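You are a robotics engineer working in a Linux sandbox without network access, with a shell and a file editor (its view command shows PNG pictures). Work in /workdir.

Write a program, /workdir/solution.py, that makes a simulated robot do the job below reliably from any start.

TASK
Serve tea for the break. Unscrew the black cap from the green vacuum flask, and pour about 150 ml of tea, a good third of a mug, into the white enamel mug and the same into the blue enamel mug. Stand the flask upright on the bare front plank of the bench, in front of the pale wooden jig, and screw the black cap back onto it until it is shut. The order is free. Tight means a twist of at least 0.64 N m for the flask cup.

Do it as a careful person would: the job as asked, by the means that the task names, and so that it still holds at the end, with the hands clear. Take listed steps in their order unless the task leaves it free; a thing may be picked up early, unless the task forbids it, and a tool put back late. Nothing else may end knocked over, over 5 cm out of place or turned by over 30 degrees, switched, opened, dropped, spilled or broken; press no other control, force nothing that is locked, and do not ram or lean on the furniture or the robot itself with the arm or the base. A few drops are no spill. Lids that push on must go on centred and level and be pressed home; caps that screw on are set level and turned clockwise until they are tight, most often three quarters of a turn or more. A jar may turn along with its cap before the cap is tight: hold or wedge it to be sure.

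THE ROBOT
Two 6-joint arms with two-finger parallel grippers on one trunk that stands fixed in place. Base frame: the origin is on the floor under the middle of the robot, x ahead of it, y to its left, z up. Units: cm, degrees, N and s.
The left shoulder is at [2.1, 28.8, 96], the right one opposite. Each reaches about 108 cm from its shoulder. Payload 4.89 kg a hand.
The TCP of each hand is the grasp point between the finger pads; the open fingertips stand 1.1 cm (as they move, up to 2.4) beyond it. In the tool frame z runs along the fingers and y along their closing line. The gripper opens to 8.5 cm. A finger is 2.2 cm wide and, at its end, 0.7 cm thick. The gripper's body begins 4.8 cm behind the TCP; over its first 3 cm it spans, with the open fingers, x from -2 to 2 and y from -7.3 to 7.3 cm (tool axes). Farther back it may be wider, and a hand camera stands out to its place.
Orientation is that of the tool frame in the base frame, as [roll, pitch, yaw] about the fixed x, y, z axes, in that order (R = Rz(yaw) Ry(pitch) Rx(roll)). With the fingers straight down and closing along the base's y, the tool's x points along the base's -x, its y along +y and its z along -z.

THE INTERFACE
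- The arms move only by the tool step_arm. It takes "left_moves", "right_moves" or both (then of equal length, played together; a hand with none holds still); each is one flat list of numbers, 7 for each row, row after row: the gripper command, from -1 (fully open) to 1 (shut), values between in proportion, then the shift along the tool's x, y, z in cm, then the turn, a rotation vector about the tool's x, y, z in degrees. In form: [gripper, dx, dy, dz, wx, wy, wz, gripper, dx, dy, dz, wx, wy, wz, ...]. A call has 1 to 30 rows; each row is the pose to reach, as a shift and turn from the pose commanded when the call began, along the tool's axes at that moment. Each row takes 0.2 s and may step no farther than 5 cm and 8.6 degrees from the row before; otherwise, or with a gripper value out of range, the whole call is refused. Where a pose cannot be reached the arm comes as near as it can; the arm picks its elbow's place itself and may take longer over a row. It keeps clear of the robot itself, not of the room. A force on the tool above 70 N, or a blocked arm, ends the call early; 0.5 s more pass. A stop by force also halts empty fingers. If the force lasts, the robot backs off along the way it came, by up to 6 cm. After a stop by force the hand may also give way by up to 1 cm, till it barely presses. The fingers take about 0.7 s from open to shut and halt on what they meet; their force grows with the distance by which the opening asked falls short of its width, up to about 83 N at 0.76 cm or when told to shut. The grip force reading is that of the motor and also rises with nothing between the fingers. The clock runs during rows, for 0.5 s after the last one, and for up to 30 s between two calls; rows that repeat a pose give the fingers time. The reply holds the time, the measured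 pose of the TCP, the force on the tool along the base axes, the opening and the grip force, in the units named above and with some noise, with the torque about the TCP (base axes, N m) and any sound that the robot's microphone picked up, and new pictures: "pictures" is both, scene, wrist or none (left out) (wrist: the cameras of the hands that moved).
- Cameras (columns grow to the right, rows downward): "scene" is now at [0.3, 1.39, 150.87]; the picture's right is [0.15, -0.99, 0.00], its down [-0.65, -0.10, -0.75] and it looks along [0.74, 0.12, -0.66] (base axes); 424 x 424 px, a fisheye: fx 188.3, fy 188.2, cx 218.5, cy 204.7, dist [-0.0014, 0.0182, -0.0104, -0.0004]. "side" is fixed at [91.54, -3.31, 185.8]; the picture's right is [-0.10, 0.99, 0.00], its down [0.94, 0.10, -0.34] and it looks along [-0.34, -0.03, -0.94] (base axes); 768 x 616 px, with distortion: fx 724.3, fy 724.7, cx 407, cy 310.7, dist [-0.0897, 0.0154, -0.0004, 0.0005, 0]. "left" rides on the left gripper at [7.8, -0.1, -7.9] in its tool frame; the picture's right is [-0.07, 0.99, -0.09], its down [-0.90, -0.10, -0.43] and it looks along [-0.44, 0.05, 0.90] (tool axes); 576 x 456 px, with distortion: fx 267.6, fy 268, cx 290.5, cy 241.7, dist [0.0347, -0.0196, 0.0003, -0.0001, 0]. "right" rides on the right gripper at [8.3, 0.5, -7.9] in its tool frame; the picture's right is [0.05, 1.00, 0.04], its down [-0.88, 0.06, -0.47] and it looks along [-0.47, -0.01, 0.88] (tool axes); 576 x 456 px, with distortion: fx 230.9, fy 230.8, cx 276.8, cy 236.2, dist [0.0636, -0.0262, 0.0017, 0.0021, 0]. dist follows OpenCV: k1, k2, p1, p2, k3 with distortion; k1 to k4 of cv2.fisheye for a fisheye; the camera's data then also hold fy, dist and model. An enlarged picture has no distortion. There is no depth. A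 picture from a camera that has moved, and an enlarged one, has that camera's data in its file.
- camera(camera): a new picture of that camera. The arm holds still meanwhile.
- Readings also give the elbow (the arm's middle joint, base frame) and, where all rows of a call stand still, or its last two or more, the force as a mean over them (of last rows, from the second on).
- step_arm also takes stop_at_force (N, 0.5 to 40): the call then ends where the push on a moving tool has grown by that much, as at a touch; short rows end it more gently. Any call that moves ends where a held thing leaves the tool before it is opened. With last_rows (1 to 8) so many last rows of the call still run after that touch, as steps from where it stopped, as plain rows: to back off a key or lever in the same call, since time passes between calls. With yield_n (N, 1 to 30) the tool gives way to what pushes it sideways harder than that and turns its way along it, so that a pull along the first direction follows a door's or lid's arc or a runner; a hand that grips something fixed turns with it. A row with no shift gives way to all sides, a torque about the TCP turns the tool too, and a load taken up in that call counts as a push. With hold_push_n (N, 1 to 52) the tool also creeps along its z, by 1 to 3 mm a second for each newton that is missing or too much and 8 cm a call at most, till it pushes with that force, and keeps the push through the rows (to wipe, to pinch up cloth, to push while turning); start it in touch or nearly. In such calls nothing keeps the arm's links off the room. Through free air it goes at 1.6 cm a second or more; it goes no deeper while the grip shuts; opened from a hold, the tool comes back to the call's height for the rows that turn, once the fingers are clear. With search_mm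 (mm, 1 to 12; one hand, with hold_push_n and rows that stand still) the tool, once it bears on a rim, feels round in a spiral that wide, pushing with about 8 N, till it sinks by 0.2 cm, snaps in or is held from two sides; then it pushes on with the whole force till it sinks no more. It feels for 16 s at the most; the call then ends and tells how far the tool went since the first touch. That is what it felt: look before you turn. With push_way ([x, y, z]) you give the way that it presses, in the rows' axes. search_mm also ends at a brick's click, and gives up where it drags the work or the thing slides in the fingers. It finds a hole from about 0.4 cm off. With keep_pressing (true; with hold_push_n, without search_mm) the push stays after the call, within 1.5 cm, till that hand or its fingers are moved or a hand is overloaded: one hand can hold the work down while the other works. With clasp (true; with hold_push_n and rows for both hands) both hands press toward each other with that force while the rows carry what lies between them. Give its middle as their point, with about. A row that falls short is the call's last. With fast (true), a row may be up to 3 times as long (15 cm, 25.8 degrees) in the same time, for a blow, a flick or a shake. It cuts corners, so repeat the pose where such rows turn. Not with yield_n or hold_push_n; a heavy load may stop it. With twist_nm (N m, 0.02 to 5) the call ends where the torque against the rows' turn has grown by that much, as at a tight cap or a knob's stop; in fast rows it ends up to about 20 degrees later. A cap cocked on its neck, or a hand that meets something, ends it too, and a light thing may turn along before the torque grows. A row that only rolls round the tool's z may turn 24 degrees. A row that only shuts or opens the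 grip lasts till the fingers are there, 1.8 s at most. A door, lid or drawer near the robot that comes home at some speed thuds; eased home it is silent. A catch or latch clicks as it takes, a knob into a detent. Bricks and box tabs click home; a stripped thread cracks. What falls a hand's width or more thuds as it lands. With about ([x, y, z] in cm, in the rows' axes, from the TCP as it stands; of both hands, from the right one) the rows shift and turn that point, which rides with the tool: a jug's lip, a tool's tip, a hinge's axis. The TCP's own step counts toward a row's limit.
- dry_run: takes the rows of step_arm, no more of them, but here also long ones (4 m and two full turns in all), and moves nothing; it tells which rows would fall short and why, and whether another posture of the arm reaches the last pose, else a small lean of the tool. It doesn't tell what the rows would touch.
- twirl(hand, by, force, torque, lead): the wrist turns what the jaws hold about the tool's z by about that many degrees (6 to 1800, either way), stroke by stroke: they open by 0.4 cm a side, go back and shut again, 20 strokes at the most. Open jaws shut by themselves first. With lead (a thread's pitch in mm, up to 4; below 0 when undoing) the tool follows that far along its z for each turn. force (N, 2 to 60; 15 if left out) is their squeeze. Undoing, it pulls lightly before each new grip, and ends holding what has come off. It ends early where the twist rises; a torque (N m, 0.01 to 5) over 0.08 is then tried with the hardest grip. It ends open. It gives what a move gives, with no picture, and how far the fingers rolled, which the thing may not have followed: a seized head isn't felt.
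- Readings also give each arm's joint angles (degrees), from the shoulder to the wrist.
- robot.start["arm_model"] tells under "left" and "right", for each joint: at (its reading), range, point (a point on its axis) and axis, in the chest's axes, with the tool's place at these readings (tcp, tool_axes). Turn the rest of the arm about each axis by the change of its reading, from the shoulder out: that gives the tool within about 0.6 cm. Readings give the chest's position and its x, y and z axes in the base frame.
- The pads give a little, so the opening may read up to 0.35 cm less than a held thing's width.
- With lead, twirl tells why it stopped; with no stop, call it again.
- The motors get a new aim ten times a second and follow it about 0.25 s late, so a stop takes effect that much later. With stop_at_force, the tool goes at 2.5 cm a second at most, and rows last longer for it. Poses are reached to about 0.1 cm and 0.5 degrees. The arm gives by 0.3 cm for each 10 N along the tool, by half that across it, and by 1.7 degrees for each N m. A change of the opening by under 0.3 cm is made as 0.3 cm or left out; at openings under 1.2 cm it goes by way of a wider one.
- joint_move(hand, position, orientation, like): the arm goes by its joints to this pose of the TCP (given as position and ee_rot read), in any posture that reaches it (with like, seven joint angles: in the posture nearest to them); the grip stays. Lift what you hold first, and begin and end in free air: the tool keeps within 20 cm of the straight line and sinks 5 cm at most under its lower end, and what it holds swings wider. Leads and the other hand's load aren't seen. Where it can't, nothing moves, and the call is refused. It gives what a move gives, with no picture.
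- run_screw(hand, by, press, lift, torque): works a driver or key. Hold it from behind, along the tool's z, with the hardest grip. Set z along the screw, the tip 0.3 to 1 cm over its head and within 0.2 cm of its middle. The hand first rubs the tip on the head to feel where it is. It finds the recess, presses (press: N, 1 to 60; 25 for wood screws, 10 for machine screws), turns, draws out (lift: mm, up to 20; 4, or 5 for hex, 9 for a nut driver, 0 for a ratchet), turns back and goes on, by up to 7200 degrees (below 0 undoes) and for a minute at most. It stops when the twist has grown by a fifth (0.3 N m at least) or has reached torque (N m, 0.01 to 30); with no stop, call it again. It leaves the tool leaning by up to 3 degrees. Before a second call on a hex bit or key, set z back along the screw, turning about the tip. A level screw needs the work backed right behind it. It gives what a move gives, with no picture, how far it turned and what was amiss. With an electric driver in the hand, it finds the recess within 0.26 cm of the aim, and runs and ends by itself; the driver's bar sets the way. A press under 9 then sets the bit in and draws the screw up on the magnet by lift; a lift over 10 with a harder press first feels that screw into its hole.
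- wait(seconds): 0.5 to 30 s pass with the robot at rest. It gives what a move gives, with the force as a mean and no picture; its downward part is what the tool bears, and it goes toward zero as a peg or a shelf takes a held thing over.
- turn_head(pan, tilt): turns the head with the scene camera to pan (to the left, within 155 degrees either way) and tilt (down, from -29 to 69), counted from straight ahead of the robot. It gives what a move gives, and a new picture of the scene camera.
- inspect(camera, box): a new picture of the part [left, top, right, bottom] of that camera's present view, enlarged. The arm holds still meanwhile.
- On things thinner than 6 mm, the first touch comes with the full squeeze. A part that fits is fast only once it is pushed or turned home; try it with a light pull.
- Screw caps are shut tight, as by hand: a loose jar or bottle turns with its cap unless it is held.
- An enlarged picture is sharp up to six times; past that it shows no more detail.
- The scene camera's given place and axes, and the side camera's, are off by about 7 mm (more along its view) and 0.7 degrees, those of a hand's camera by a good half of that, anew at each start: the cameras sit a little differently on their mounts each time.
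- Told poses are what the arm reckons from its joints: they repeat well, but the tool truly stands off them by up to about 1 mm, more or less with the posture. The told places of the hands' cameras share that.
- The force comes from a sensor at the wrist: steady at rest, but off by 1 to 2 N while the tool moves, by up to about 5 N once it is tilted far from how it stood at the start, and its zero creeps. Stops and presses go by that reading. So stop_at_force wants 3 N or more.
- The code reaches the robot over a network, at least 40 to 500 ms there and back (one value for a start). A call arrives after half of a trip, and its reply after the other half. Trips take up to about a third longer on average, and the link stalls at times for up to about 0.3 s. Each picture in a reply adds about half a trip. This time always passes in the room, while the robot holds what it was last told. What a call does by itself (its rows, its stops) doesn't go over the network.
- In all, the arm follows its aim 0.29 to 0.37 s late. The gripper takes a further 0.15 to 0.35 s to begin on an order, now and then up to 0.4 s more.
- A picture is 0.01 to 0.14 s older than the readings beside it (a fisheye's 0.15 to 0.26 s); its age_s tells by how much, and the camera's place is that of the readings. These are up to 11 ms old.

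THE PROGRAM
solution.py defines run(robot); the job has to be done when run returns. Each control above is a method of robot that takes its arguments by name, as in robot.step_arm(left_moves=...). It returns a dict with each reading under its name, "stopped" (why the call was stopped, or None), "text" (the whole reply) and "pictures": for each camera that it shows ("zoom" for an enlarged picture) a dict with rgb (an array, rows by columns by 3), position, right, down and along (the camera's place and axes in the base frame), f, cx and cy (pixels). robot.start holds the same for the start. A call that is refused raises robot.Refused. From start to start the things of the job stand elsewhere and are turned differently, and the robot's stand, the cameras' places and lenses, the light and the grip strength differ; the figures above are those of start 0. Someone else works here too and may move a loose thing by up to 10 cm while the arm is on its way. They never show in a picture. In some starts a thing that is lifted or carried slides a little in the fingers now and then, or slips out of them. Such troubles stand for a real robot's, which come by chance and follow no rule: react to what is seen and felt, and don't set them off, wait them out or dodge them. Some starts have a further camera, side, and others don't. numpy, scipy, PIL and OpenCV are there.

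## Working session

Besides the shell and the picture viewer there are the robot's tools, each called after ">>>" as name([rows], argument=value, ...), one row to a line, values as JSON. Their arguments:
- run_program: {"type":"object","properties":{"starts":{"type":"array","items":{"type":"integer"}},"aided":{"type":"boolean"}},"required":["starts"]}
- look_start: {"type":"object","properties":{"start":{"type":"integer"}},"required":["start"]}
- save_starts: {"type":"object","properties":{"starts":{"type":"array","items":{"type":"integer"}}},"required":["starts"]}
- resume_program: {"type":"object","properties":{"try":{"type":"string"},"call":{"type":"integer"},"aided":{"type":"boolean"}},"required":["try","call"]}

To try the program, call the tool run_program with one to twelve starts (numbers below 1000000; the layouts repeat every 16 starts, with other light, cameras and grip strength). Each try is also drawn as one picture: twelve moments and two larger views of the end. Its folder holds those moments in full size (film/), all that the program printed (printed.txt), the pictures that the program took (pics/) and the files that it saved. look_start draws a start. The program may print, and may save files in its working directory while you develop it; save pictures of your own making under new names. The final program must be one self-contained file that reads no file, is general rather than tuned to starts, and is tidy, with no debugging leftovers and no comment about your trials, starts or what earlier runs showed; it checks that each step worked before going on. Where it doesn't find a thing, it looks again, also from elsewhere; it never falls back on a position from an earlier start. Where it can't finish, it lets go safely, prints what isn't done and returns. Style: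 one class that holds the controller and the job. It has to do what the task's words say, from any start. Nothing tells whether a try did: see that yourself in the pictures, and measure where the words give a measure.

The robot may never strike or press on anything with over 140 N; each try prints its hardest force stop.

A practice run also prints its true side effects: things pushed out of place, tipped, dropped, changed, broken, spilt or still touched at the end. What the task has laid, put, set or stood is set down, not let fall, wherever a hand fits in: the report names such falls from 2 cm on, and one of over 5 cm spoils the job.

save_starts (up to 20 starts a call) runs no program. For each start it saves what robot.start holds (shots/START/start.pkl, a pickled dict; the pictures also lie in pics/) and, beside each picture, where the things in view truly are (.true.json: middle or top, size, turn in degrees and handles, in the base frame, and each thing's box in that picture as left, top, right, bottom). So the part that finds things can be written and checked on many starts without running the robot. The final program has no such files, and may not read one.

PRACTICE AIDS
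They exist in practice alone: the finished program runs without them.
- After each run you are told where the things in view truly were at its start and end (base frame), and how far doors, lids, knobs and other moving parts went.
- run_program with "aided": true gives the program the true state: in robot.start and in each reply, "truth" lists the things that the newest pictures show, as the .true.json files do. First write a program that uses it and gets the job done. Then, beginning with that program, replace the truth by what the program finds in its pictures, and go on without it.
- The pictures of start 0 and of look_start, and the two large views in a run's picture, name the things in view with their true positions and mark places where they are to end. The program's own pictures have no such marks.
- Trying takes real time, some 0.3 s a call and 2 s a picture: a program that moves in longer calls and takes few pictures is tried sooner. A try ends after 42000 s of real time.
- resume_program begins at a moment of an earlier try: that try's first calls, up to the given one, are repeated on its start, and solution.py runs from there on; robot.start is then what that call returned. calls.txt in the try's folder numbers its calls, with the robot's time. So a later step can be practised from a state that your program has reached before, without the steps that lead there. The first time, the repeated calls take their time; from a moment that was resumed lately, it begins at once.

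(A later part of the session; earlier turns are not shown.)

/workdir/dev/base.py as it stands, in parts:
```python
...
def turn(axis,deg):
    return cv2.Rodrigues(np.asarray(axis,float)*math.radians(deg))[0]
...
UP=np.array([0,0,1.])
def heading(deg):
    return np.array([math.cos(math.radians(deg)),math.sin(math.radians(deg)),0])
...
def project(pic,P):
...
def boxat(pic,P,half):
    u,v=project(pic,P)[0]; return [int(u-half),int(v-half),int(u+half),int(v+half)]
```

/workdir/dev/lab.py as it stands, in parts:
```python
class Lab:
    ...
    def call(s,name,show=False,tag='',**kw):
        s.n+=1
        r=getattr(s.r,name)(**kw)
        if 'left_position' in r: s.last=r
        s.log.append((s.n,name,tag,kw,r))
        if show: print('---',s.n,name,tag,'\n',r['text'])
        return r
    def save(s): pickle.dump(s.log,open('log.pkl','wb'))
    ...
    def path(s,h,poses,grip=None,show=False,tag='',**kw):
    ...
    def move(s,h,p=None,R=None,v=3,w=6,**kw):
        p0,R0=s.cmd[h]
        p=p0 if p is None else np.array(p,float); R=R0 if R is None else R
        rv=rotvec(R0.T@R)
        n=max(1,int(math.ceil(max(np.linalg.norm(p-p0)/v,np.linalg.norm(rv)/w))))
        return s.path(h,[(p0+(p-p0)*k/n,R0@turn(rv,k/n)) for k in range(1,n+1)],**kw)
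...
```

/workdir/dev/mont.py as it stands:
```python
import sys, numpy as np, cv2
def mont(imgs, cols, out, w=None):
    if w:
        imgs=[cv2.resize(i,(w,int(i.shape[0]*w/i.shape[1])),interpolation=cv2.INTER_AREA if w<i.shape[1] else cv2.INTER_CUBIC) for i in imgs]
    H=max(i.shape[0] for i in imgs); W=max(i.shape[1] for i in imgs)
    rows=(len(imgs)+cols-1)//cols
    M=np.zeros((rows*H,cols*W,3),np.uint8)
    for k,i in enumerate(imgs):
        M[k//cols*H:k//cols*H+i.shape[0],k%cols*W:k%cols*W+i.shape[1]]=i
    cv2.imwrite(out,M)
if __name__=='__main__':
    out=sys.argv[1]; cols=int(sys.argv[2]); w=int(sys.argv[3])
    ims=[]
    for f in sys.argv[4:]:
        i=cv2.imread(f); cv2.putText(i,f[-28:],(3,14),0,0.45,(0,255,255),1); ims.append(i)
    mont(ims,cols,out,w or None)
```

>>> resume_program(try="002_start3", call=15, aided=true)

```text
start 3: the program ran to its end; ended at 161 s after 40 calls; force stops 0; side effects: flask is still touched; flask/cap is still touched; picture: runs/003_start3/film.png
truly, at the start (base frame, cm): vacuum flask middle [73.4, 1.6, 89.7], turned 79.0 degrees; enamel mug middle [89.1, 37.2, 81.1], turned 129.0 degrees; enamel mug middle [85.5, -19.1, 81.1], turned 46.0 degrees; bare bench front top [82.4, -1.0, 77.1], turned -90.0 degrees; flask cup middle [73.4, 1.6, 100.3], turned 125.0 degrees
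truly, at the end (base frame, cm): vacuum flask middle [73.4, 1.6, 91.7], turned 78.0 degrees; enamel mug middle [89.1, 37.2, 81.1], turned 129.0 degrees; enamel mug middle [85.5, -19.1, 81.1], turned 46.0 degrees; bare bench front top [82.4, -1.0, 77.1], turned -90.0 degrees; flask cup middle [77.8, 1.2, 109.3], turned 26.0 degrees; raffia tie middle [95.4, -4.6, 77.3]; raffia tie middle [96.6, -8.2, 77.7]; raffia tie middle [96.8, -7.8, 77.5]; raffia tie middle [98.5, -8.4, 77.3]; raffia tie middle [99.4, -6.1, 77.3]; raffia tie middle [100.2, -2.2, 77.3]; raffia tie middle [99.0, -7.9, 77.7]; raffia tie middle [101.1, -4.3, 77.3]; raffia tie middle [100.5, -10.4, 77.6]; raffia tie middle [102.0, -8.0, 77.3]; red-marked batten middle [109.4, -6.0, 84.2], turned -90.0 degrees
.58] [-0.11, -0.07, -0.4]
lift 78.8 [2.36, 1.42, -7.78] [-0.07, 0.02, -0.15] [73.59, 1.57, 91.58] [-0.12, -0.09, -0.43]
lift 80.7 [2.33, 1.39, -7.78] [-0.08, 0.01, -0.18] [73.59, 1.57, 91.58] [-0.12, -0.09, -0.44]
lift 82.5 [2.36, 1.39, -7.78] [-0.08, 0.0, -0.14] [73.59, 1.57, 91.58] [-0.11, -0.08, -0.44]
lift 84.4 [2.33, 1.38, -7.78] [-0.08, -0.02, -0.17] [73.59, 1.57, 91.58] [-0.11, -0.1, -0.39]
lift 86.3 [2.32, 1.39, -7.77] [-0.04, 0.0, -0.16] [73.59, 1.57, 91.58] [-0.11, -0.11, -0.38]
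lift 88.1 [2.33, 1.38, -7.79] [-0.06, 0.02, -0.14] [73.59, 1.57, 91.58] [-0.11, -0.07, -0.43]
lift 90.0 [2.34, 1.36, -7.8] [-0.07, 0.03, -0.17] [73.59, 1.56, 91.58] [-0.1, -0.07, -0.43]
lift 91.8 [2.35, 1.39, -7.8] [-0.06, 0.01, -0.16] [73.59, 1.57, 91.58] [-0.11, -0.06, -0.43]
lift5 97.7 [2.38, 1.37, -7.83] [-0.1, 0.01, -0.17] [73.59, 1.56, 91.58] [-0.12, -0.1, -0.41]
lift5 103.6 [2.4, 1.38, -7.8] [-0.12, -0.05, -0.2] [73.59, 1.57, 91.58] [-0.11, -0.07, -0.41]
lift5 109.4 [2.41, 1.39, -7.79] [-0.11, -0.1, -0.23] [73.59, 1.56, 91.58] [-0.11, -0.08, -0.4]
lift5 115.3 [2.39, 1.37, -7.82] [-0.16, -0.11, -0.19] [73.59, 1.57, 91.58] [-0.1, -0.07, -0.41]
lift5 121.1 [2.38, 1.42, -7.84] [-0.15, -0.11, -0.21] [73.59, 1.56, 91.58] [-0.11, -0.09, -0.4]
lift5 127.0 [2.38, 1.38, -7.88] [-0.14, -0.09, -0.26] [73.59, 1.57, 91.58] [-0.1, -0.05, -0.42]
lift5 132.8 [2.38, 1.39, -7.89] [-0.13, -0.09, -0.28] [73.59, 1.57, 91.58] [-0.11, -0.09, -0.43]
lift5 138.7 [2.38, 1.39, -7.91] [-0.08, -0.09, -0.32] [73.59, 1.57, 91.58] [-0.13, -0.11, -0.41]
lift5 144.6 [2.35, 1.39, -7.91] [-0.06, -0.1, -0.36] [73.59, 1.57, 91.58] [-0.13, -0.14, -0.41]
lift5 150.4 [2.31, 1.37, -7.92] [0.0, -0.14, -0.39] [73.59, 1.57, 91.58] [-0.12, -0.09, -0.42]
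lift.5 151.8 [2.31, 1.4, -7.93] [0.04, -0.1, -0.39] [73.59, 1.57, 91.58] [-0.13, -0.11, -0.44]
lift.5 153.1 [2.34, 1.39, -7.94] [0.04, -0.1, -0.39] [73.59, 1.57, 91.58] [-0.13, -0.1, -0.41]
lift.5 154.5 [2.35, 1.4, -7.94] [0.04, -0.11, -0.36] [73.59, 1.57, 91.58] [-0.14, -0.13, -0.42]
lift.5 155.9 [2.33, 1.41, -7.92] [0.02, -0.13, -0.33] [73.59, 1.57, 91.58] [-0.13, -0.11, -0.41]
lift.5 157.2 [2.34, 1.39, -7.91] [0.0, -0.09, -0.34] [73.59, 1.57, 91.58] [-0.12, -0.11, -0.41]
lift.5 158.6 [2.34, 1.39, -7.94] [-0.02, -0.06, -0.33] [73.59, 1.56, 91.58] [-0.12, -0.09, -0.42]
lift.5 159.9 [2.34, 1.35, -7.95] [-0.03, -0.05, -0.33] [73.59, 1.57, 91.58] [-0.13, -0.12, -0.43]
lift.5 161.3 [2.31, 1.39, -7.94] [-0.03, -0.06, -0.32] [73.59, 1.57, 91.58] [-0.12, -0.1, -0.39]
```

```bash
cd /workdir; head -12 runs/003_start3/printed.txt; P=runs/003_start3/pics; ls $P; python3 dev/mont.py dev/m1.png 3 0 $(ls $P/*.png | grep -v 000_ | tail -6); python3 -c "
import pickle
L=pickle.load(open('runs/003_start3/log.pkl','rb'))
for n,name,tag,kw,r in L[:9]:
    if name=='step_arm': print(n,r['text'][-300:],[k for k in r])
"
```

```text
1  57.3 right [73.38, 1.59, 108.51] [-179.9, 0.0, -10.1] F [0.3, -0.3, -0.4] T [0.04, 0.05, 0.0] op 7.29 60.6 None
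5  62.4 right [77.42, 1.51, 109.79] [-179.6, 0.2, -98.8] F [0.0, 0.0, -0.3] T [-0.01, 0.03, 0.01] op 7.29 60.5 None
7  64.3 right [77.74, 1.18, 109.75] [-179.5, 0.3, -98.7] F [0.2, 0.2, -0.4] T [-0.03, 0.04, 0.01] op 7.29 59.8 None
stand 67.7 [0.95, 1.58, -0.75] [-0.04, -0.03, -0.13] [73.51, 1.52, 89.62] [-0.14, -0.16, -0.36]
10  69.5 left [73.59, 1.57, 91.57] [179.2, -85.1, -24.4] F [2.3, 1.4, -7.8] T [-0.11, -0.09, -0.42] op 7.2 60.8 None
lift 71.4 [2.34, 1.37, -7.75] [-0.07, -0.02, -0.13] [73.59, 1.57, 91.58] [-0.11, -0.08, -0.41]
lift 73.3 [2.34, 1.38, -7.78] [-0.08, 0.01, -0.16] [73.59, 1.57, 91.58] [-0.1, -0.09, -0.4]
lift 75.1 [2.35, 1.38, -7.74] [-0.06, 0.01, -0.13] [73.59, 1.57, 91.58] [-0.12, -0.12, -0.41]
lift 77.0 [2.34, 1.41, -7.77] [-0.07, 0.01, -0.14] [73.59, 1.57, 91.58] [-0.11, -0.07, -0.4]
lift 78.8 [2.36, 1.42, -7.78] [-0.07, 0.02, -0.15] [73.59, 1.57, 91.58] [-0.12, -0.09, -0.43]
lift 80.7 [2.33, 1.39, -7.78] [-0.08, 0.01, -0.18] [73.59, 1.57, 91.58] [-0.12, -0.09, -0.44]
lift 82.5 [2.36, 1.39, -7.78] [-0.08, 0.0, -0.14] [73.59, 1.57, 91.58] [-0.11, -0.08, -0.44]
024_scene.json
024_scene.png
025_zoom.json
025_zoom.png
026_left.json
026_left.png
027_right.json
027_right.png
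028_zoom.json
028_zoom.png
031_zoom.json
031_zoom.png
1 ce: 60.6
right_joint angles: [23.3, 46.0, 0.0, 33.5, 79.5, 90.0, -146.6]
right_elbow: [33.81, -29.32, 125.51]
right joints allow a turn about the tool's z of: [320.0, -20.0]
chest position: [0.0, 0.01, 96.02]
chest axes: [[1.0, 0.0, 0.0], [0.0, 1.0, 0.0], [0.0, 0.0, 1.0]]
head pan, tilt: [0.0, 39.9] ['stopped', 'text', 'clock', 'left_position', 'left_ee_rot', 'left_force', 'left_ft_torque', 'left_opening', 'left_finger_force', 'left_joint angles', 'left_elbow', 'right_position', 'right_ee_rot', 'right_force', 'right_ft_torque', 'right_opening', 'right_finger_force', 'right_joint angles', 'right_elbow', "right joints allow a turn about the tool's z of", 'chest position', 'chest axes', 'head pan, tilt', 'truth', 'pictures']
5  as the arm can: row 12 (row 12: joint 3 at its end (1 is at the shoulder); short by 0.4 cm and 4.0 degrees)
right joints allow a turn about the tool's z of: [230.0, -110.0]
chest position: [0.0, 0.01, 96.02]
chest axes: [[1.0, 0.0, 0.0], [0.0, 1.0, 0.0], [0.0, 0.0, 1.0]]
head pan, tilt: [0.0, 39.9] ['stopped', 'text', 'clock', 'left_position', 'left_ee_rot', 'left_force', 'left_ft_torque', 'left_opening', 'left_finger_force', 'left_joint angles', 'left_elbow', 'right_position', 'right_ee_rot', 'right_force', 'right_ft_torque', 'right_opening', 'right_finger_force', 'right_joint angles', 'right_elbow', 'right hand out of reach, approached as far as the arm can', "right joints allow a turn about the tool's z of", 'chest position', 'chest axes', 'head pan, tilt', 'truth', 'pictures']
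7 ar as the arm can: row 1 (row 1: joint 3 at its end (1 is at the shoulder); short by 2.5 cm and 0.0 degrees)
right joints allow a turn about the tool's z of: [230.0, -110.0]
chest position: [0.0, 0.01, 96.02]
chest axes: [[1.0, 0.0, 0.0], [0.0, 1.0, 0.0], [0.0, 0.0, 1.0]]
head pan, tilt: [0.0, 39.9] ['stopped', 'text', 'clock', 'left_position', 'left_ee_rot', 'left_force', 'left_ft_torque', 'left_opening', 'left_finger_force', 'left_joint angles', 'left_elbow', 'right_position', 'right_ee_rot', 'right_force', 'right_ft_torque', 'right_opening', 'right_finger_force', 'right_joint angles', 'right_elbow', 'right hand out of reach, approached as far as the arm can', "right joints allow a turn about the tool's z of", 'chest position', 'chest axes', 'head pan, tilt', 'truth', 'pictures']
```

View /workdir/dev/m1.png

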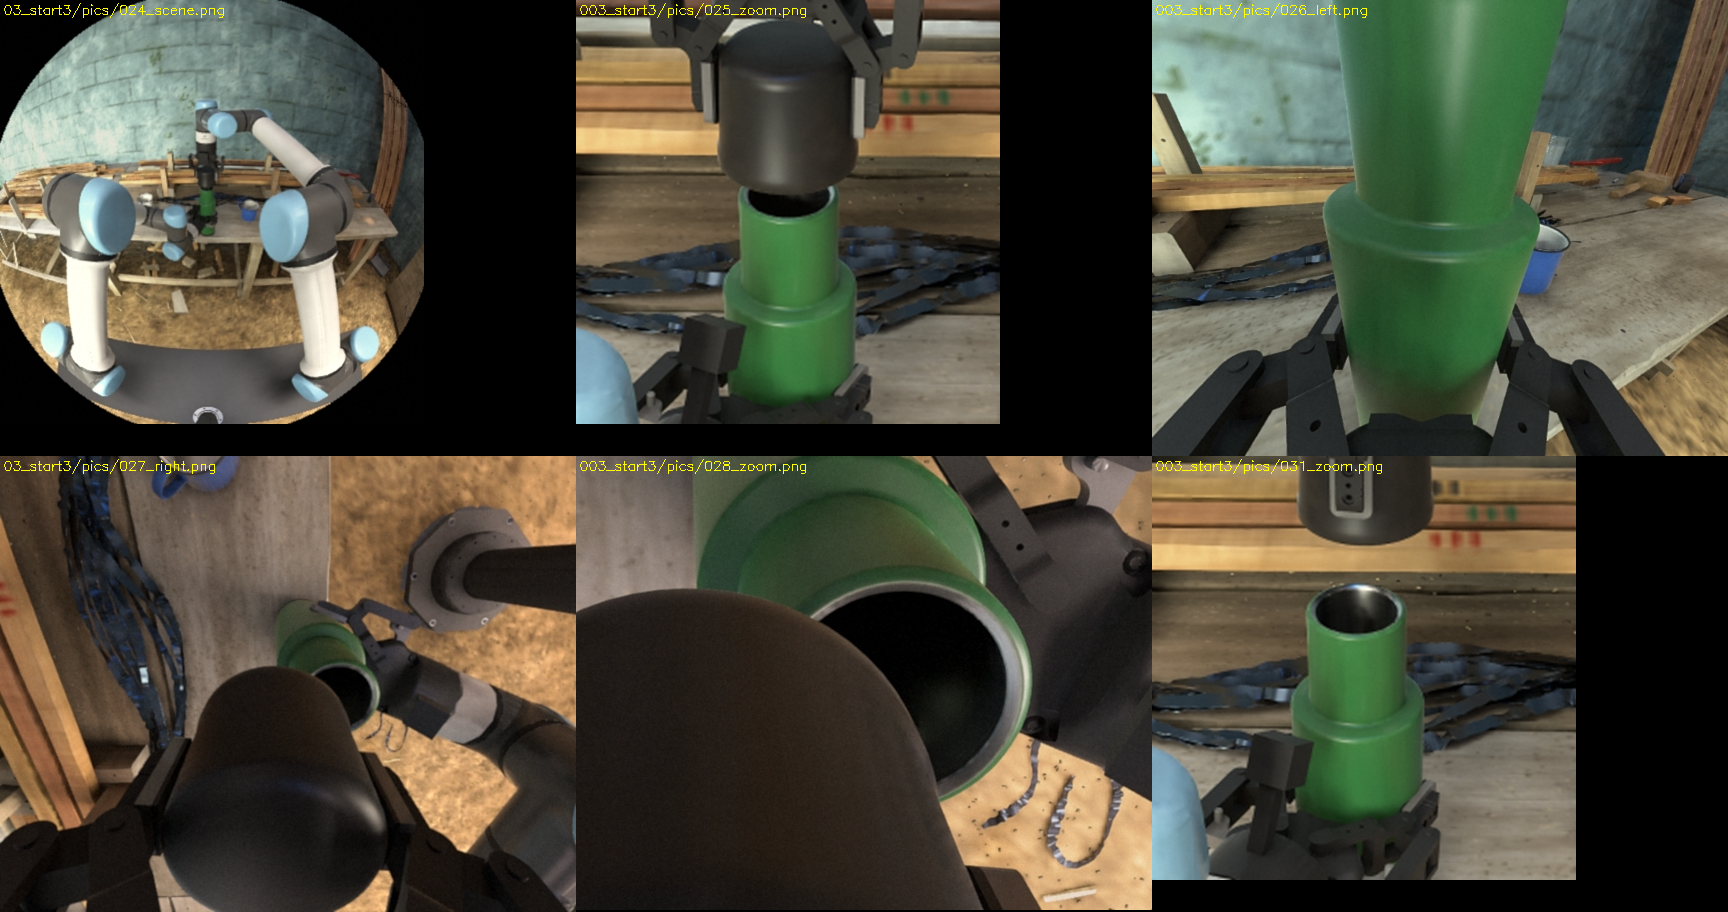

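```bash
cd /workdir; cat > dev/e3.py <<'E'
def run(robot):
    L=Lab(robot); L.grip={'left':1,'right':1}
    try:
        F=np.array([73.4,1.6,77.1]); H,C='left','right'; M=np.array([85.5,-19.1,77.1])
        L.move(C,L.cmd[C][0]+UP*7,v=1)
        L.move(C,F+[-18,-40,36],w=8)
        sc=L.call('camera',camera='scene')['pictures']['scene']
        def w(t,tag):
            r=L.call('wait',seconds=t); print(tag,r['clock'],r[H+'_mean force'],r[H+'_ft_torque'],[k+str(r[k]) for k in r if 'sound' in k or 'hear' in k]); return r[H+'_mean force'][2]
        p,R=L.cmd[H]
        yaw=-25; d=heading(yaw-90); ax=np.cross(UP,d)
        lip=R.T@(F+UP*25.3+d*2.4-p)
        def pose(th):
            Rt=turn(ax,th)@R
            c,s=math.cos(math.radians(th)),math.sin(math.radians(th))
            z=max(10.5,25.3*c+1.4*s+1.2)
            back=1.5+max(0,60-th)*0.12
            return M+UP*z-d*back-Rt@lip,Rt
        L.move(H,p+UP*2,v=0.5); w(1,'lift')
        L.move(H,*pose(0),v=2); w(1,'at')
        th=0
        for t in (10,20,30,40,45,50):
            L.path(H,[pose(a) for a in np.linspace(th,t,4)[1:]]); th=t; f0=w(1,'th%d'%th)
        pics=0
        while th<100:
            L.path(H,[pose(th+1),pose(th+2)]); th+=2
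            f=w(0.5,'th%d'%th)
            if f-f0>0.15:
                L.call('inspect',camera='scene',box=boxat(sc,M+UP*8,20))
                for i in range(8): f=w(0.5,'   th%d'%th)
                print([t for t in L.last['truth'] if 'mug' in t['name'] or 'vac' in t['name']])
            if f-f0>2.5: break
        L.path(H,[pose(a) for a in np.linspace(th,50,8)[1:]]); w(1,'th50');w(1,'th50')
        L.call('inspect',camera='scene',box=boxat(sc,M+UP*8,20))
        L.path(H,[pose(a) for a in np.linspace(50,0,10)[1:]]); w(1,'th0');w(1,'th0')
        L.call('inspect',camera='scene',box=boxat(sc,M+UP*8,20))
    finally:
        L.save()
E
cat dev/base.py dev/lab.py dev/e3.py > solution.py
```

```text
(no output)
```

>>> resume_program(try="002_start3", call=15, aided=true)

```text
start 3: the program ran to its end; ended at 231 s after 123 calls; force stops 0; side effects: spilled 8 ml or g; flask is still touched; flask/cap is still touched; something was spilt; picture: runs/004_start3/film.png
truly, at the start (base frame, cm): vacuum flask middle [73.4, 1.6, 89.7], turned 79.0 degrees; enamel mug middle [89.1, 37.2, 81.1], turned 129.0 degrees; enamel mug middle [85.5, -19.1, 81.1], turned 46.0 degrees; bare bench front top [82.4, -1.0, 77.1], turned -90.0 degrees; flask cup middle [73.4, 1.6, 100.3], turned 125.0 degrees
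truly, at the end (base frame, cm): vacuum flask middle [90.2, -9.0, 90.9], turned 78.0 degrees; enamel mug middle [89.1, 37.2, 81.1], turned 129.0 degrees; enamel mug middle [85.5, -19.1, 81.1], turned 46.0 degrees; bare bench front top [82.4, -1.0, 77.1], turned -90.0 degrees; flask cup middle [57.5, -33.9, 112.2], turned 114.0 degrees; raffia tie middle [96.6, -8.2, 77.7]; raffia tie middle [96.8, -7.8, 77.5]; raffia tie middle [95.4, -4.6, 77.3]; raffia tie middle [98.5, -8.4, 77.3]; raffia tie middle [99.0, -7.9, 77.7]; raffia tie middle [99.4, -6.1, 77.3]; raffia tie middle [100.5, -10.4, 77.6]; raffia tie middle [102.0, -8.0, 77.3]; raffia tie middle [101.1, -4.3, 77.3]; raffia tie middle [100.2, -2.2, 77.3]; red-marked batten middle [109.4, -6.0, 84.2], turned -90.0 degrees
51, 2.01, -5.53] [-0.15, -0.12, -0.49] []
   th90 194.7 [2.53, 1.98, -5.48] [-0.14, -0.09, -0.5] []
   th90 196.1 [2.51, 1.99, -5.44] [-0.14, -0.09, -0.48] []
   th90 197.4 [2.51, 2.01, -5.42] [-0.15, -0.1, -0.49] []
   th90 198.8 [2.5, 2.01, -5.41] [-0.16, -0.12, -0.51] []
   th90 200.2 [2.53, 2.01, -5.38] [-0.15, -0.11, -0.46] []
   th90 201.6 [2.54, 2.0, -5.38] [-0.15, -0.12, -0.52] []
   th90 203.0 [2.51, 1.98, -5.36] [-0.14, -0.11, -0.5] []
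[{'name': 'vacuum flask', 'centre': [91.5, -6.2, 90.0], 'size': [7.6, 7.6, 25.3], 'yaw': 156.0, 'tilt': 90, 'foot_top_z': [85.4, 94.6]}, {'name': 'enamel mug', 'centre': [89.1, 37.2, 81.1], 'size': [11.8, 8.6, 8.0], 'yaw': 129.0, 'tilt': 0, 'foot_top_z': [77.1, 85.1], 'handles': [[85.4, 41.6, 82.2]]}, {'name': 'enamel mug', 'centre': [85.5, -19.1, 81.1], 'size': [11.8, 8.6, 8.0], 'yaw': 46.0, 'tilt': 0, 'foot_top_z': [77.1, 85.1], 'handles': [[89.4, -15.1, 82.2]]}]
105  204.4 left [91.67, -6.31, 90.34] [-90.1, 2.0, -110.2] F [2.5, 2.3, -5.3] T [-0.14, -0.12, -0.52] op 7.2 59.3 None
th92 205.7 [2.47, 2.24, -5.25] [-0.15, -0.14, -0.53] []
   th92 207.7 [2.48, 2.23, -5.18] [-0.15, -0.14, -0.54] []
   th92 209.0 [2.45, 2.24, -5.14] [-0.14, -0.12, -0.51] []
   th92 210.4 [2.46, 2.27, -5.11] [-0.14, -0.12, -0.52] []
   th92 211.7 [2.46, 2.26, -5.07] [-0.15, -0.14, -0.52] []
   th92 213.1 [2.45, 2.27, -5.05] [-0.13, -0.09, -0.51] []
   th92 214.4 [2.44, 2.24, -5.01] [-0.14, -0.11, -0.53] []
   th92 215.8 [2.49, 2.27, -5.01] [-0.14, -0.11, -0.52] []
   th92 217.2 [2.46, 2.22, -4.98] [-0.14, -0.09, -0.51] []
[{'name': 'vacuum flask', 'centre': [91.5, -6.3, 90.4], 'size': [7.6, 7.6, 25.3], 'yaw': 164.0, 'tilt': 92, 'foot_top_z': [85.4, 95.4]}, {'name': 'enamel mug', 'centre': [89.1, 37.2, 81.1], 'size': [11.8, 8.6, 8.0], 'yaw': 129.0, 'tilt': 0, 'foot_top_z': [77.1, 85.1], 'handles': [[85.4, 41.6, 82.2]]}, {'name': 'enamel mug', 'centre': [85.5, -19.1, 81.1], 'size': [11.8, 8.6, 8.0], 'yaw': 46.0, 'tilt': 0, 'foot_top_z': [77.1, 85.1], 'handles': [[89.4, -15.1, 82.2]]}]
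116  219.5 left [91.54, -6.43, 89.14] [-94.1, -39.9, -108.8] F [2.2, 1.3, -5.3] T [-0.18, -0.14, -0.38] op 7.2 60.2 None
th50 221.4 [2.05, 1.46, -5.15] [-0.17, -0.12, -0.39] []
th50 223.2 [2.08, 1.45, -5.16] [-0.18, -0.13, -0.38] []
120  226.6 left [90.31, -9.11, 90.78] [179.9, -85.0, -24.9] F [2.3, 1.8, -4.5] T [-0.08, -0.03, -0.44] op 7.2 59.8 None
th0 228.4 [2.34, 1.76, -4.59] [-0.09, -0.03, -0.43] []
th0 230.3 [2.32, 1.77, -4.58] [-0.11, -0.06, -0.47] []
```

```bash
cd /workdir; grep "th[0-9]\|^lift\|^at" runs/004_start3/printed.txt | grep -v name | awk '{printf "%s %s %s | ", $1,$2,$5} NR%6==0{print ""}'; P=runs/004_start3/pics; python3 dev/mont.py dev/m1.png 4 0 $(ls $P/*zoom.png)
```

```text
lift 65.3 -8.04] | at 70.2 -7.85] | th10 73.6 -7.3] | th20 77.2 -7.43] | th30 80.6 -7.42] | th40 84.1 -7.34] | 
th45 87.5 -7.62] | th50 91.0 -7.49] | th52 93.7 -7.83] | th54 96.5 -7.56] | th56 99.2 -7.38] | th58 102.0 -7.61] | 
th60 104.7 -7.56] | th62 107.5 -7.14] | th62 109.4 -7.17] | th62 110.8 -7.15] | th62 112.1 -7.17] | th62 113.5 -7.16] | 
th62 114.8 -7.17] | th62 116.2 -7.2] | th62 117.5 -7.16] | th62 118.9 -7.19] | th64 121.6 -7.53] | th66 124.3 -7.22] | 
th66 126.2 -7.22] | th66 127.6 -7.2] | th66 128.9 -7.21] | th66 130.3 -7.24] | th66 131.7 -7.22] | th66 133.0 -7.23] | 
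th66 134.4 -7.24] | th66 135.8 -7.23] | th68 138.5 -7.19] | th68 140.4 -7.17] | th68 141.7 -7.18] | th68 143.1 -7.15] | 
th68 144.4 -7.17] | th68 145.8 -7.15] | th68 147.2 -7.17] | th68 148.5 -7.19] | th68 149.9 -7.19] | th70 152.6 -7.72] | 
th72 155.4 -7.78] | th74 158.1 -8.51] | th76 160.8 -8.2] | th78 163.6 -7.83] | th80 166.3 -8.35] | th82 169.1 -8.08] | 
th84 171.8 -7.38] | th86 174.6 -7.59] | th88 177.3 -6.86] | th88 179.2 -6.54] | th88 180.5 -6.46] | th88 181.9 -6.41] | 
th88 183.2 -6.34] | th88 184.6 -6.33] | th88 185.9 -6.25] | th88 187.3 -6.2] | th88 188.7 -6.19] | th90 191.4 -5.68] | 
th90 193.3 -5.53] | th90 194.7 -5.48] | th90 196.1 -5.44] | th90 197.4 -5.42] | th90 198.8 -5.41] | th90 200.2 -5.38] | 
th90 201.6 -5.38] | th90 203.0 -5.36] | th92 205.7 -5.25] | th92 207.7 -5.18] | th92 209.0 -5.14] | th92 210.4 -5.11] | 
th92 211.7 -5.07] | th92 213.1 -5.05] | th92 214.4 -5.01] | th92 215.8 -5.01] | th92 217.2 -4.98] | th50 221.4 -5.15] | 
th50 223.2 -5.16] | th0 228.4 -4.59] | th0 230.3 -4.58] | 
```

View /workdir/dev/m1.png

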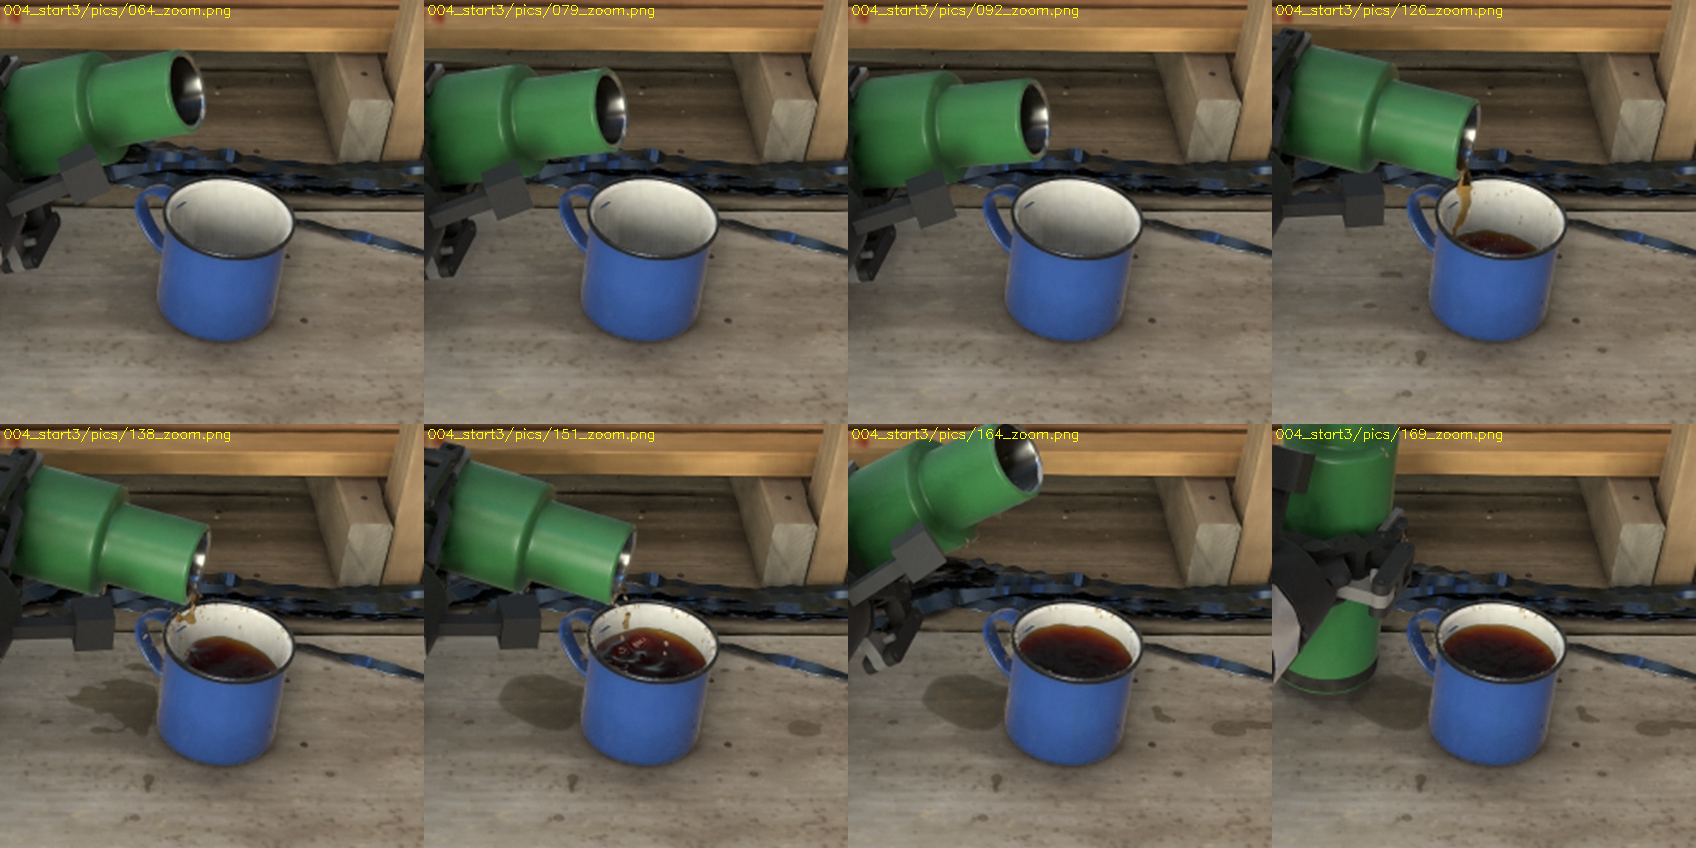

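>>> save_starts(starts=[16,17,18,19,100,101,102,103,1000,1001,1002,1003,54321,77777,500012,900013])

```text
shots/16: start.pkl, pics/000_scene.true.json, pics/000_right.true.json, pics/000_left.true.json, pics/000_side.true.json
shots/17: start.pkl, pics/000_scene.true.json, pics/000_right.true.json, pics/000_left.true.json, pics/000_side.true.json
shots/18: start.pkl, pics/000_scene.true.json, pics/000_right.true.json, pics/000_left.true.json, pics/000_side.true.json
shots/19: start.pkl, pics/000_scene.true.json, pics/000_right.true.json, pics/000_left.true.json, pics/000_side.true.json
shots/100: start.pkl, pics/000_scene.true.json, pics/000_right.true.json, pics/000_left.true.json, pics/000_side.true.json
shots/101: start.pkl, pics/000_scene.true.json, pics/000_right.true.json, pics/000_left.true.json, pics/000_side.true.json
shots/102: start.pkl, pics/000_scene.true.json, pics/000_right.true.json, pics/000_left.true.json, pics/000_side.true.json
shots/103: start.pkl, pics/000_scene.true.json, pics/000_right.true.json, pics/000_left.true.json, pics/000_side.true.json
shots/1000: start.pkl, pics/000_scene.true.json, pics/000_right.true.json, pics/000_left.true.json, pics/000_side.true.json
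shots/1001: start.pkl, pics/000_scene.true.json, pics/000_right.true.json, pics/000_left.true.json, pics/000_side.true.json
shots/1002: start.pkl, pics/000_scene.true.json, pics/000_right.true.json, pics/000_left.true.json, pics/000_side.true.json
shots/1003: start.pkl, pics/000_scene.true.json, pics/000_right.true.json, pics/000_left.true.json, pics/000_side.true.json
shots/54321: start.pkl, pics/000_scene.true.json, pics/000_right.true.json, pics/000_left.true.json, pics/000_side.true.json
shots/77777: start.pkl, pics/000_scene.true.json, pics/000_right.true.json, pics/000_left.true.json, pics/000_side.true.json
shots/500012: start.pkl, pics/000_scene.true.json, pics/000_right.true.json, pics/000_left.true.json, pics/000_side.true.json
shots/900013: start.pkl, pics/000_scene.true.json, pics/000_right.true.json, pics/000_left.true.json, pics/000_side.true.json
```

```bash
cd /workdir; python3 -c "
import pickle, json
for s in [0,16,1,17,18,19,100,101,102,103,1000,1001,1002,1003,54321,77777,500012,900013]:
    d=pickle.load(open(f'shots/{s}/start.pkl','rb'))
    t=json.load(open(f'shots/{s}/pics/000_scene.true.json'))
    print(s, s%16, len(d['pictures']), d['left_position'], [(o['name'][:6],o.get('centre',o.get('top')),o.get('size'),o.get('yaw')) for o in t['things'][:4]])
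"
python3 -c "
import sys; sys.path.insert(0,'dev')
from base import *
from mont import mont
L=pickle.load(open('runs/002_start3/log.pkl','rb'))
ims=[]
for n in (6,12):
    r=L[n-1][4]; pic=r['pictures']['left' if n==6 else 'right']; im=cv2.resize(pic['rgb'][:,:,::-1],None,fx=1.6,fy=1.6)
    for c,yaw in (([85.5,-19.1,85.1],46),([89.1,37.2,85.1],129)):
      for off,col in ((0,(0,0,255)),(1.6,(0,255,0))):
        P=np.array([np.array(c)-heading(yaw)*off+heading(a)*4.3 for a in range(0,360,10)])
        for u,v in project(pic,P): cv2.circle(im,(int(u*1.6),int(v*1.6)),1,col,-1)
    ims.append(im)
mont(ims,2,'dev/m1.png')
"
```

```text
0 0 4 [44.36, 16.79, 124.95] [('vacuum', [83.7, -4.8, 89.3], [7.6, 7.6, 25.3], 156.0), ('enamel', [75.6, 9.1, 80.6], [11.8, 8.6, 8.0], -100.0), ('enamel', [73.0, -34.7, 80.6], [11.8, 8.6, 8.0], -171.0), ('bare b', [81.2, -0.8, 76.6], [124.0, 25.0], -89.0)]
16 0 4 [45.47, 13.26, 121.16] [('vacuum', [83.7, -4.7, 89.3], [7.6, 7.6, 25.3], 156.0), ('enamel', [75.6, 9.2, 80.6], [11.8, 8.6, 8.0], -100.0), ('enamel', [73.1, -34.7, 80.6], [11.8, 8.6, 8.0], -171.0), ('bare b', [81.2, -0.8, 76.6], [124.0, 25.0], -89.0)]
1 1 4 [58.57, 41.3, 118.05] [('vacuum', [75.4, 17.3, 88.7], [7.6, 7.6, 25.3], 18.0), ('enamel', [79.8, 37.3, 80.0], [11.8, 8.6, 8.0], -176.0), ('enamel', [76.1, -3.7, 80.0], [11.8, 8.6, 8.0], -84.0), ('bare b', [80.9, 5.6, 76.0], [124.0, 25.0], -89.0)]
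17 1 4 [44.74, 33.78, 118.41] [('vacuum', [75.4, 17.3, 88.7], [7.6, 7.6, 25.3], 18.0), ('enamel', [79.8, 37.3, 80.0], [11.8, 8.6, 8.0], -176.0), ('enamel', [76.1, -3.7, 80.0], [11.8, 8.6, 8.0], -84.0), ('bare b', [80.9, 5.6, 76.0], [124.0, 25.0], -89.0)]
18 2 4 [51.02, 23.2, 120.94] [('vacuum', [83.3, 12.0, 89.5], [7.6, 7.6, 25.3], 142.0), ('enamel', [93.8, 23.6, 80.9], [11.8, 8.6, 8.0], 160.0), ('enamel', [90.7, -18.6, 80.9], [11.8, 8.6, 8.0], -21.0), ('bare b', [87.1, -2.6, 76.9], [124.0, 25.0], -94.0)]
19 3 4 [50.04, 25.31, 122.3] [('vacuum', [73.4, 1.6, 89.7], [7.6, 7.6, 25.3], 79.0), ('enamel', [89.1, 37.2, 81.1], [11.8, 8.6, 8.0], 129.0), ('enamel', [85.5, -19.1, 81.1], [11.8, 8.6, 8.0], 46.0), ('bare b', [82.4, -1.0, 77.1], [124.0, 25.0], -90.0)]
100 4 4 [53.48, 16.72, 117.41] [('vacuum', [79.0, -15.3, 90.4], [7.6, 7.6, 25.3], -125.0), ('enamel', [80.9, 23.7, 81.8], [11.8, 8.6, 8.0], -168.0), ('enamel', [84.5, -45.3, 81.8], [11.8, 8.6, 8.0], 114.0), ('bare b', [86.3, -9.8, 77.8], [124.0, 25.0], -96.0)]
101 5 4 [44.79, 15.52, 122.67] [('vacuum', [83.5, -16.1, 88.9], [7.6, 7.6, 25.3], -143.0), ('enamel', [76.0, 18.2, 80.2], [11.8, 8.6, 8.0], 32.0), ('enamel', [75.0, -28.7, 80.2], [11.8, 8.6, 8.0], -150.0), ('bare b', [81.1, 6.1, 76.3], [124.0, 25.0], -84.0)]
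102 6 4 [37.3, 10.74, 124.44] [('vacuum', [88.2, -8.9, 89.4], [7.6, 7.6, 25.3], -74.0), ('enamel', [87.9, 21.4, 80.8], [11.8, 8.6, 8.0], 49.0), ('enamel', [90.2, -30.3, 80.8], [11.8, 8.6, 8.0], 82.0), ('bare b', [88.7, -2.9, 76.8], [124.0, 25.0], -91.0)]
103 7 4 [45.52, 32.73, 126.09] [('vacuum', [91.5, 12.8, 90.1], [7.6, 7.6, 25.3], -71.0), ('enamel', [81.6, 44.6, 81.4], [11.8, 8.6, 8.0], -73.0), ('enamel', [93.1, -19.2, 81.4], [11.8, 8.6, 8.0], 56.0), ('bare b', [85.0, 5.5, 77.4], [124.0, 25.0], -85.0)]
1000 8 4 [45.88, 11.81, 120.57] [('vacuum', [91.7, -16.3, 89.0], [7.6, 7.6, 25.3], -91.0), ('enamel', [92.4, 16.2, 80.4], [11.8, 8.6, 8.0], 156.0), ('enamel', [79.7, -48.2, 80.4], [11.8, 8.6, 8.0], 171.0), ('bare b', [90.1, -8.5, 76.4], [124.0, 25.0], -93.0)]
1001 9 4 [38.24, 6.66, 123.22] [('vacuum', [76.2, -13.2, 90.1], [7.6, 7.6, 25.3], -101.0), ('enamel', [78.8, 14.3, 81.5], [11.8, 8.6, 8.0], -65.0), ('enamel', [81.5, -49.4, 81.5], [11.8, 8.6, 8.0], 5.0), ('bare b', [83.9, -11.3, 77.5], [124.0, 25.0], -96.0)]
1002 10 4 [46.54, 31.08, 124.4] [('vacuum', [81.4, 6.9, 88.9], [7.6, 7.6, 25.3], 174.0), ('enamel', [78.9, 24.5, 80.3], [11.8, 8.6, 8.0], 70.0), ('enamel', [79.0, -6.9, 80.3], [11.8, 8.6, 8.0], -76.0), ('bare b', [87.0, 8.4, 76.3], [124.0, 25.0], -87.0)]
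1003 11 4 [37.95, 8.19, 124.17] [('vacuum', [89.2, -18.4, 89.4], [7.6, 7.6, 25.3], -162.0), ('enamel', [87.6, 8.9, 80.8], [11.8, 8.6, 8.0], 73.0), ('enamel', [78.1, -41.8, 80.8], [11.8, 8.6, 8.0], 131.0), ('bare b', [87.7, -4.5, 76.8], [124.0, 25.0], -96.0)]
54321 1 4 [55.38, 42.72, 117.55] [('vacuum', [75.4, 17.3, 88.7], [7.6, 7.6, 25.3], 18.0), ('enamel', [79.8, 37.3, 80.0], [11.8, 8.6, 8.0], -176.0), ('enamel', [76.1, -3.7, 80.0], [11.8, 8.6, 8.0], -84.0), ('bare b', [80.9, 5.6, 76.0], [124.0, 25.0], -89.0)]
77777 1 4 [58.78, 46.72, 115.38] [('vacuum', [75.4, 17.3, 88.7], [7.6, 7.6, 25.3], 18.0), ('enamel', [79.8, 37.3, 80.0], [11.8, 8.6, 8.0], -176.0), ('enamel', [76.1, -3.7, 80.0], [11.8, 8.6, 8.0], -84.0), ('bare b', [80.9, 5.6, 76.0], [124.0, 25.0], -89.0)]
500012 12 4 [48.74, 27.68, 122.26] [('vacuum', [73.6, 17.5, 89.2], [7.6, 7.6, 25.3], 170.0), ('enamel', [81.3, 39.4, 80.5], [11.8, 8.6, 8.0], 111.0), ('enamel', [78.2, -16.0, 80.5], [11.8, 8.6, 8.0], 11.0), ('bare b', [83.4, 1.6, 76.6], [124.0, 25.0], -91.0)]
900013 13 4 [47.12, 36.54, 119.83] [('vacuum', [83.1, 16.0, 90.0], [7.6, 7.6, 25.3], -115.0), ('enamel', [82.1, 54.2, 81.3], [11.8, 8.6, 8.0], -128.0), ('enamel', [81.5, -18.8, 81.3], [11.8, 8.6, 8.0], 83.0), ('bare b', [83.1, 13.1, 77.3], [124.0, 25.0], -83.0)]
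```

View /workdir/dev/m1.png

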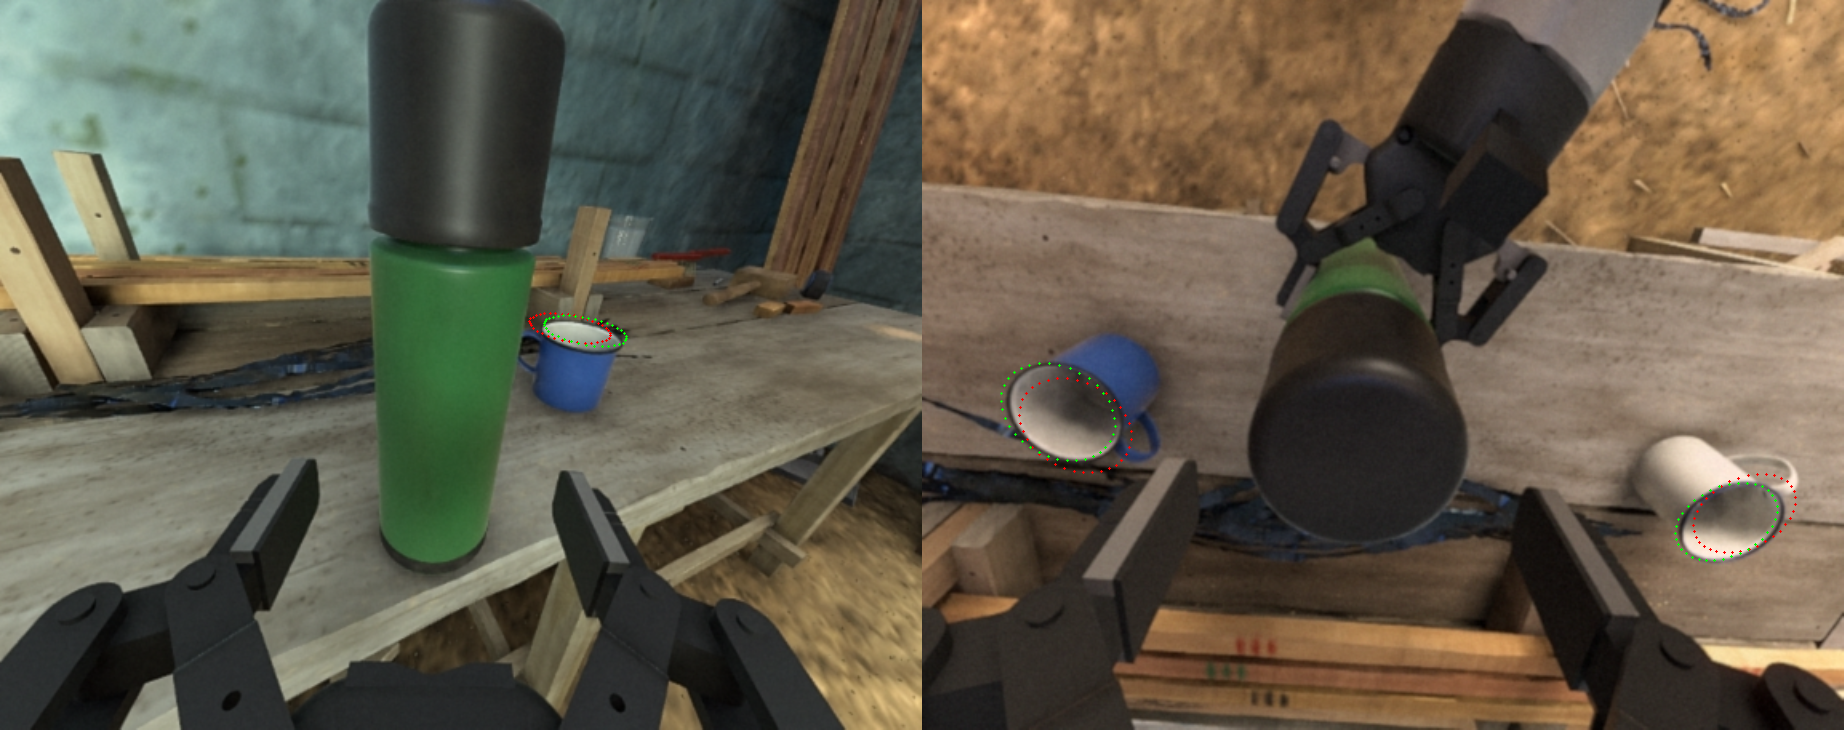

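```bash
cd /workdir; ls -ld --time-style=full-iso runs/* dev/e*.py shots/16 shots/900013 shots/0 shots/15; ls -l --time-style=full-iso runs/004_start3 runs/004_start3/pics | head -40
```

```text
-rw-r--r-- 1 agent agent 1372 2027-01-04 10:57:28.985051669 +0000 dev/e1.py
-rw-r--r-- 1 agent agent  980 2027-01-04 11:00:05.708432346 +0000 dev/e2.py
-rw-r--r-- 1 agent agent 1823 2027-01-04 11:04:41.560443981 +0000 dev/e3.py
drwxr-xr-x 4 agent agent 4096 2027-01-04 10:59:36.832431128 +0000 runs/002_start3
drwxr-xr-x 4 agent agent 4096 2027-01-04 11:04:16.064442905 +0000 runs/003_start3
drwxr-xr-x 4 agent agent 4096 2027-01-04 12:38:06.504680388 +0000 runs/004_start3
drwxr-xr-x 3 agent agent 4096 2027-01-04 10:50:36.048408319 +0000 shots/0
drwxr-xr-x 3 agent agent 4096 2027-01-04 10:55:50.248421571 +0000 shots/15
drwxr-xr-x 3 agent agent 4096 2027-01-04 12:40:34.836686644 +0000 shots/16
drwxr-xr-x 3 agent agent 4096 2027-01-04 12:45:07.960698164 +0000 shots/900013
runs/004_start3:
total 6492
-rw-r--r-- 1 agent agent    2398 1970-01-01 00:00:00.000000000 +0000 calls.txt
drwxr-xr-x 2 agent agent    4096 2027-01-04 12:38:06.444680385 +0000 film
-rw-r--r-- 1 agent agent 1154571 1970-01-01 00:00:00.000000000 +0000 film.png
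-rw-r--r-- 1 agent agent 5457028 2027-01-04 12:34:02.180670083 +0000 log.pkl
drwxr-xr-x 2 agent agent    4096 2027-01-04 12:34:02.162635790 +0000 pics
-rw-r--r-- 1 agent agent   11305 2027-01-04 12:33:47.548669466 +0000 printed.txt
-rw-r--r-- 1 agent agent    6418 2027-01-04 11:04:49.719151937 +0000 solution.py

runs/004_start3/pics:
total 1996
-rw-r--r-- 1 agent agent    269 1970-01-01 00:00:00.000000000 +0000 027_scene.json
-rw-r--r-- 1 agent agent 255593 1970-01-01 00:00:00.000000000 +0000 027_scene.png
-rw-r--r-- 1 agent agent    194 1970-01-01 00:00:00.000000000 +0000 064_zoom.json
-rw-r--r-- 1 agent agent 214696 1970-01-01 00:00:00.000000000 +0000 064_zoom.png
-rw-r--r-- 1 agent agent    194 1970-01-01 00:00:00.000000000 +0000 079_zoom.json
-rw-r--r-- 1 agent agent 213409 1970-01-01 00:00:00.000000000 +0000 079_zoom.png
-rw-r--r-- 1 agent agent    193 1970-01-01 00:00:00.000000000 +0000 092_zoom.json
-rw-r--r-- 1 agent agent 213155 1970-01-01 00:00:00.000000000 +0000 092_zoom.png
-rw-r--r-- 1 agent agent    192 1970-01-01 00:00:00.000000000 +0000 126_zoom.json
-rw-r--r-- 1 agent agent 215678 1970-01-01 00:00:00.000000000 +0000 126_zoom.png
-rw-r--r-- 1 agent agent    190 1970-01-01 00:00:00.000000000 +0000 138_zoom.json
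-rw-r--r-- 1 agent agent 217497 1970-01-01 00:00:00.000000000 +0000 138_zoom.png
-rw-r--r-- 1 agent agent    192 1970-01-01 00:00:00.000000000 +0000 151_zoom.json
-rw-r--r-- 1 agent agent 219030 1970-01-01 00:00:00.000000000 +0000 151_zoom.png
-rw-r--r-- 1 agent agent    190 1970-01-01 00:00:00.000000000 +0000 164_zoom.json
-rw-r--r-- 1 agent agent 220747 1970-01-01 00:00:00.000000000 +0000 164_zoom.png
-rw-r--r-- 1 agent agent    192 1970-01-01 00:00:00.000000000 +0000 169_zoom.json
-rw-r--r-- 1 agent agent 216984 1970-01-01 00:00:00.000000000 +0000 169_zoom.png
```

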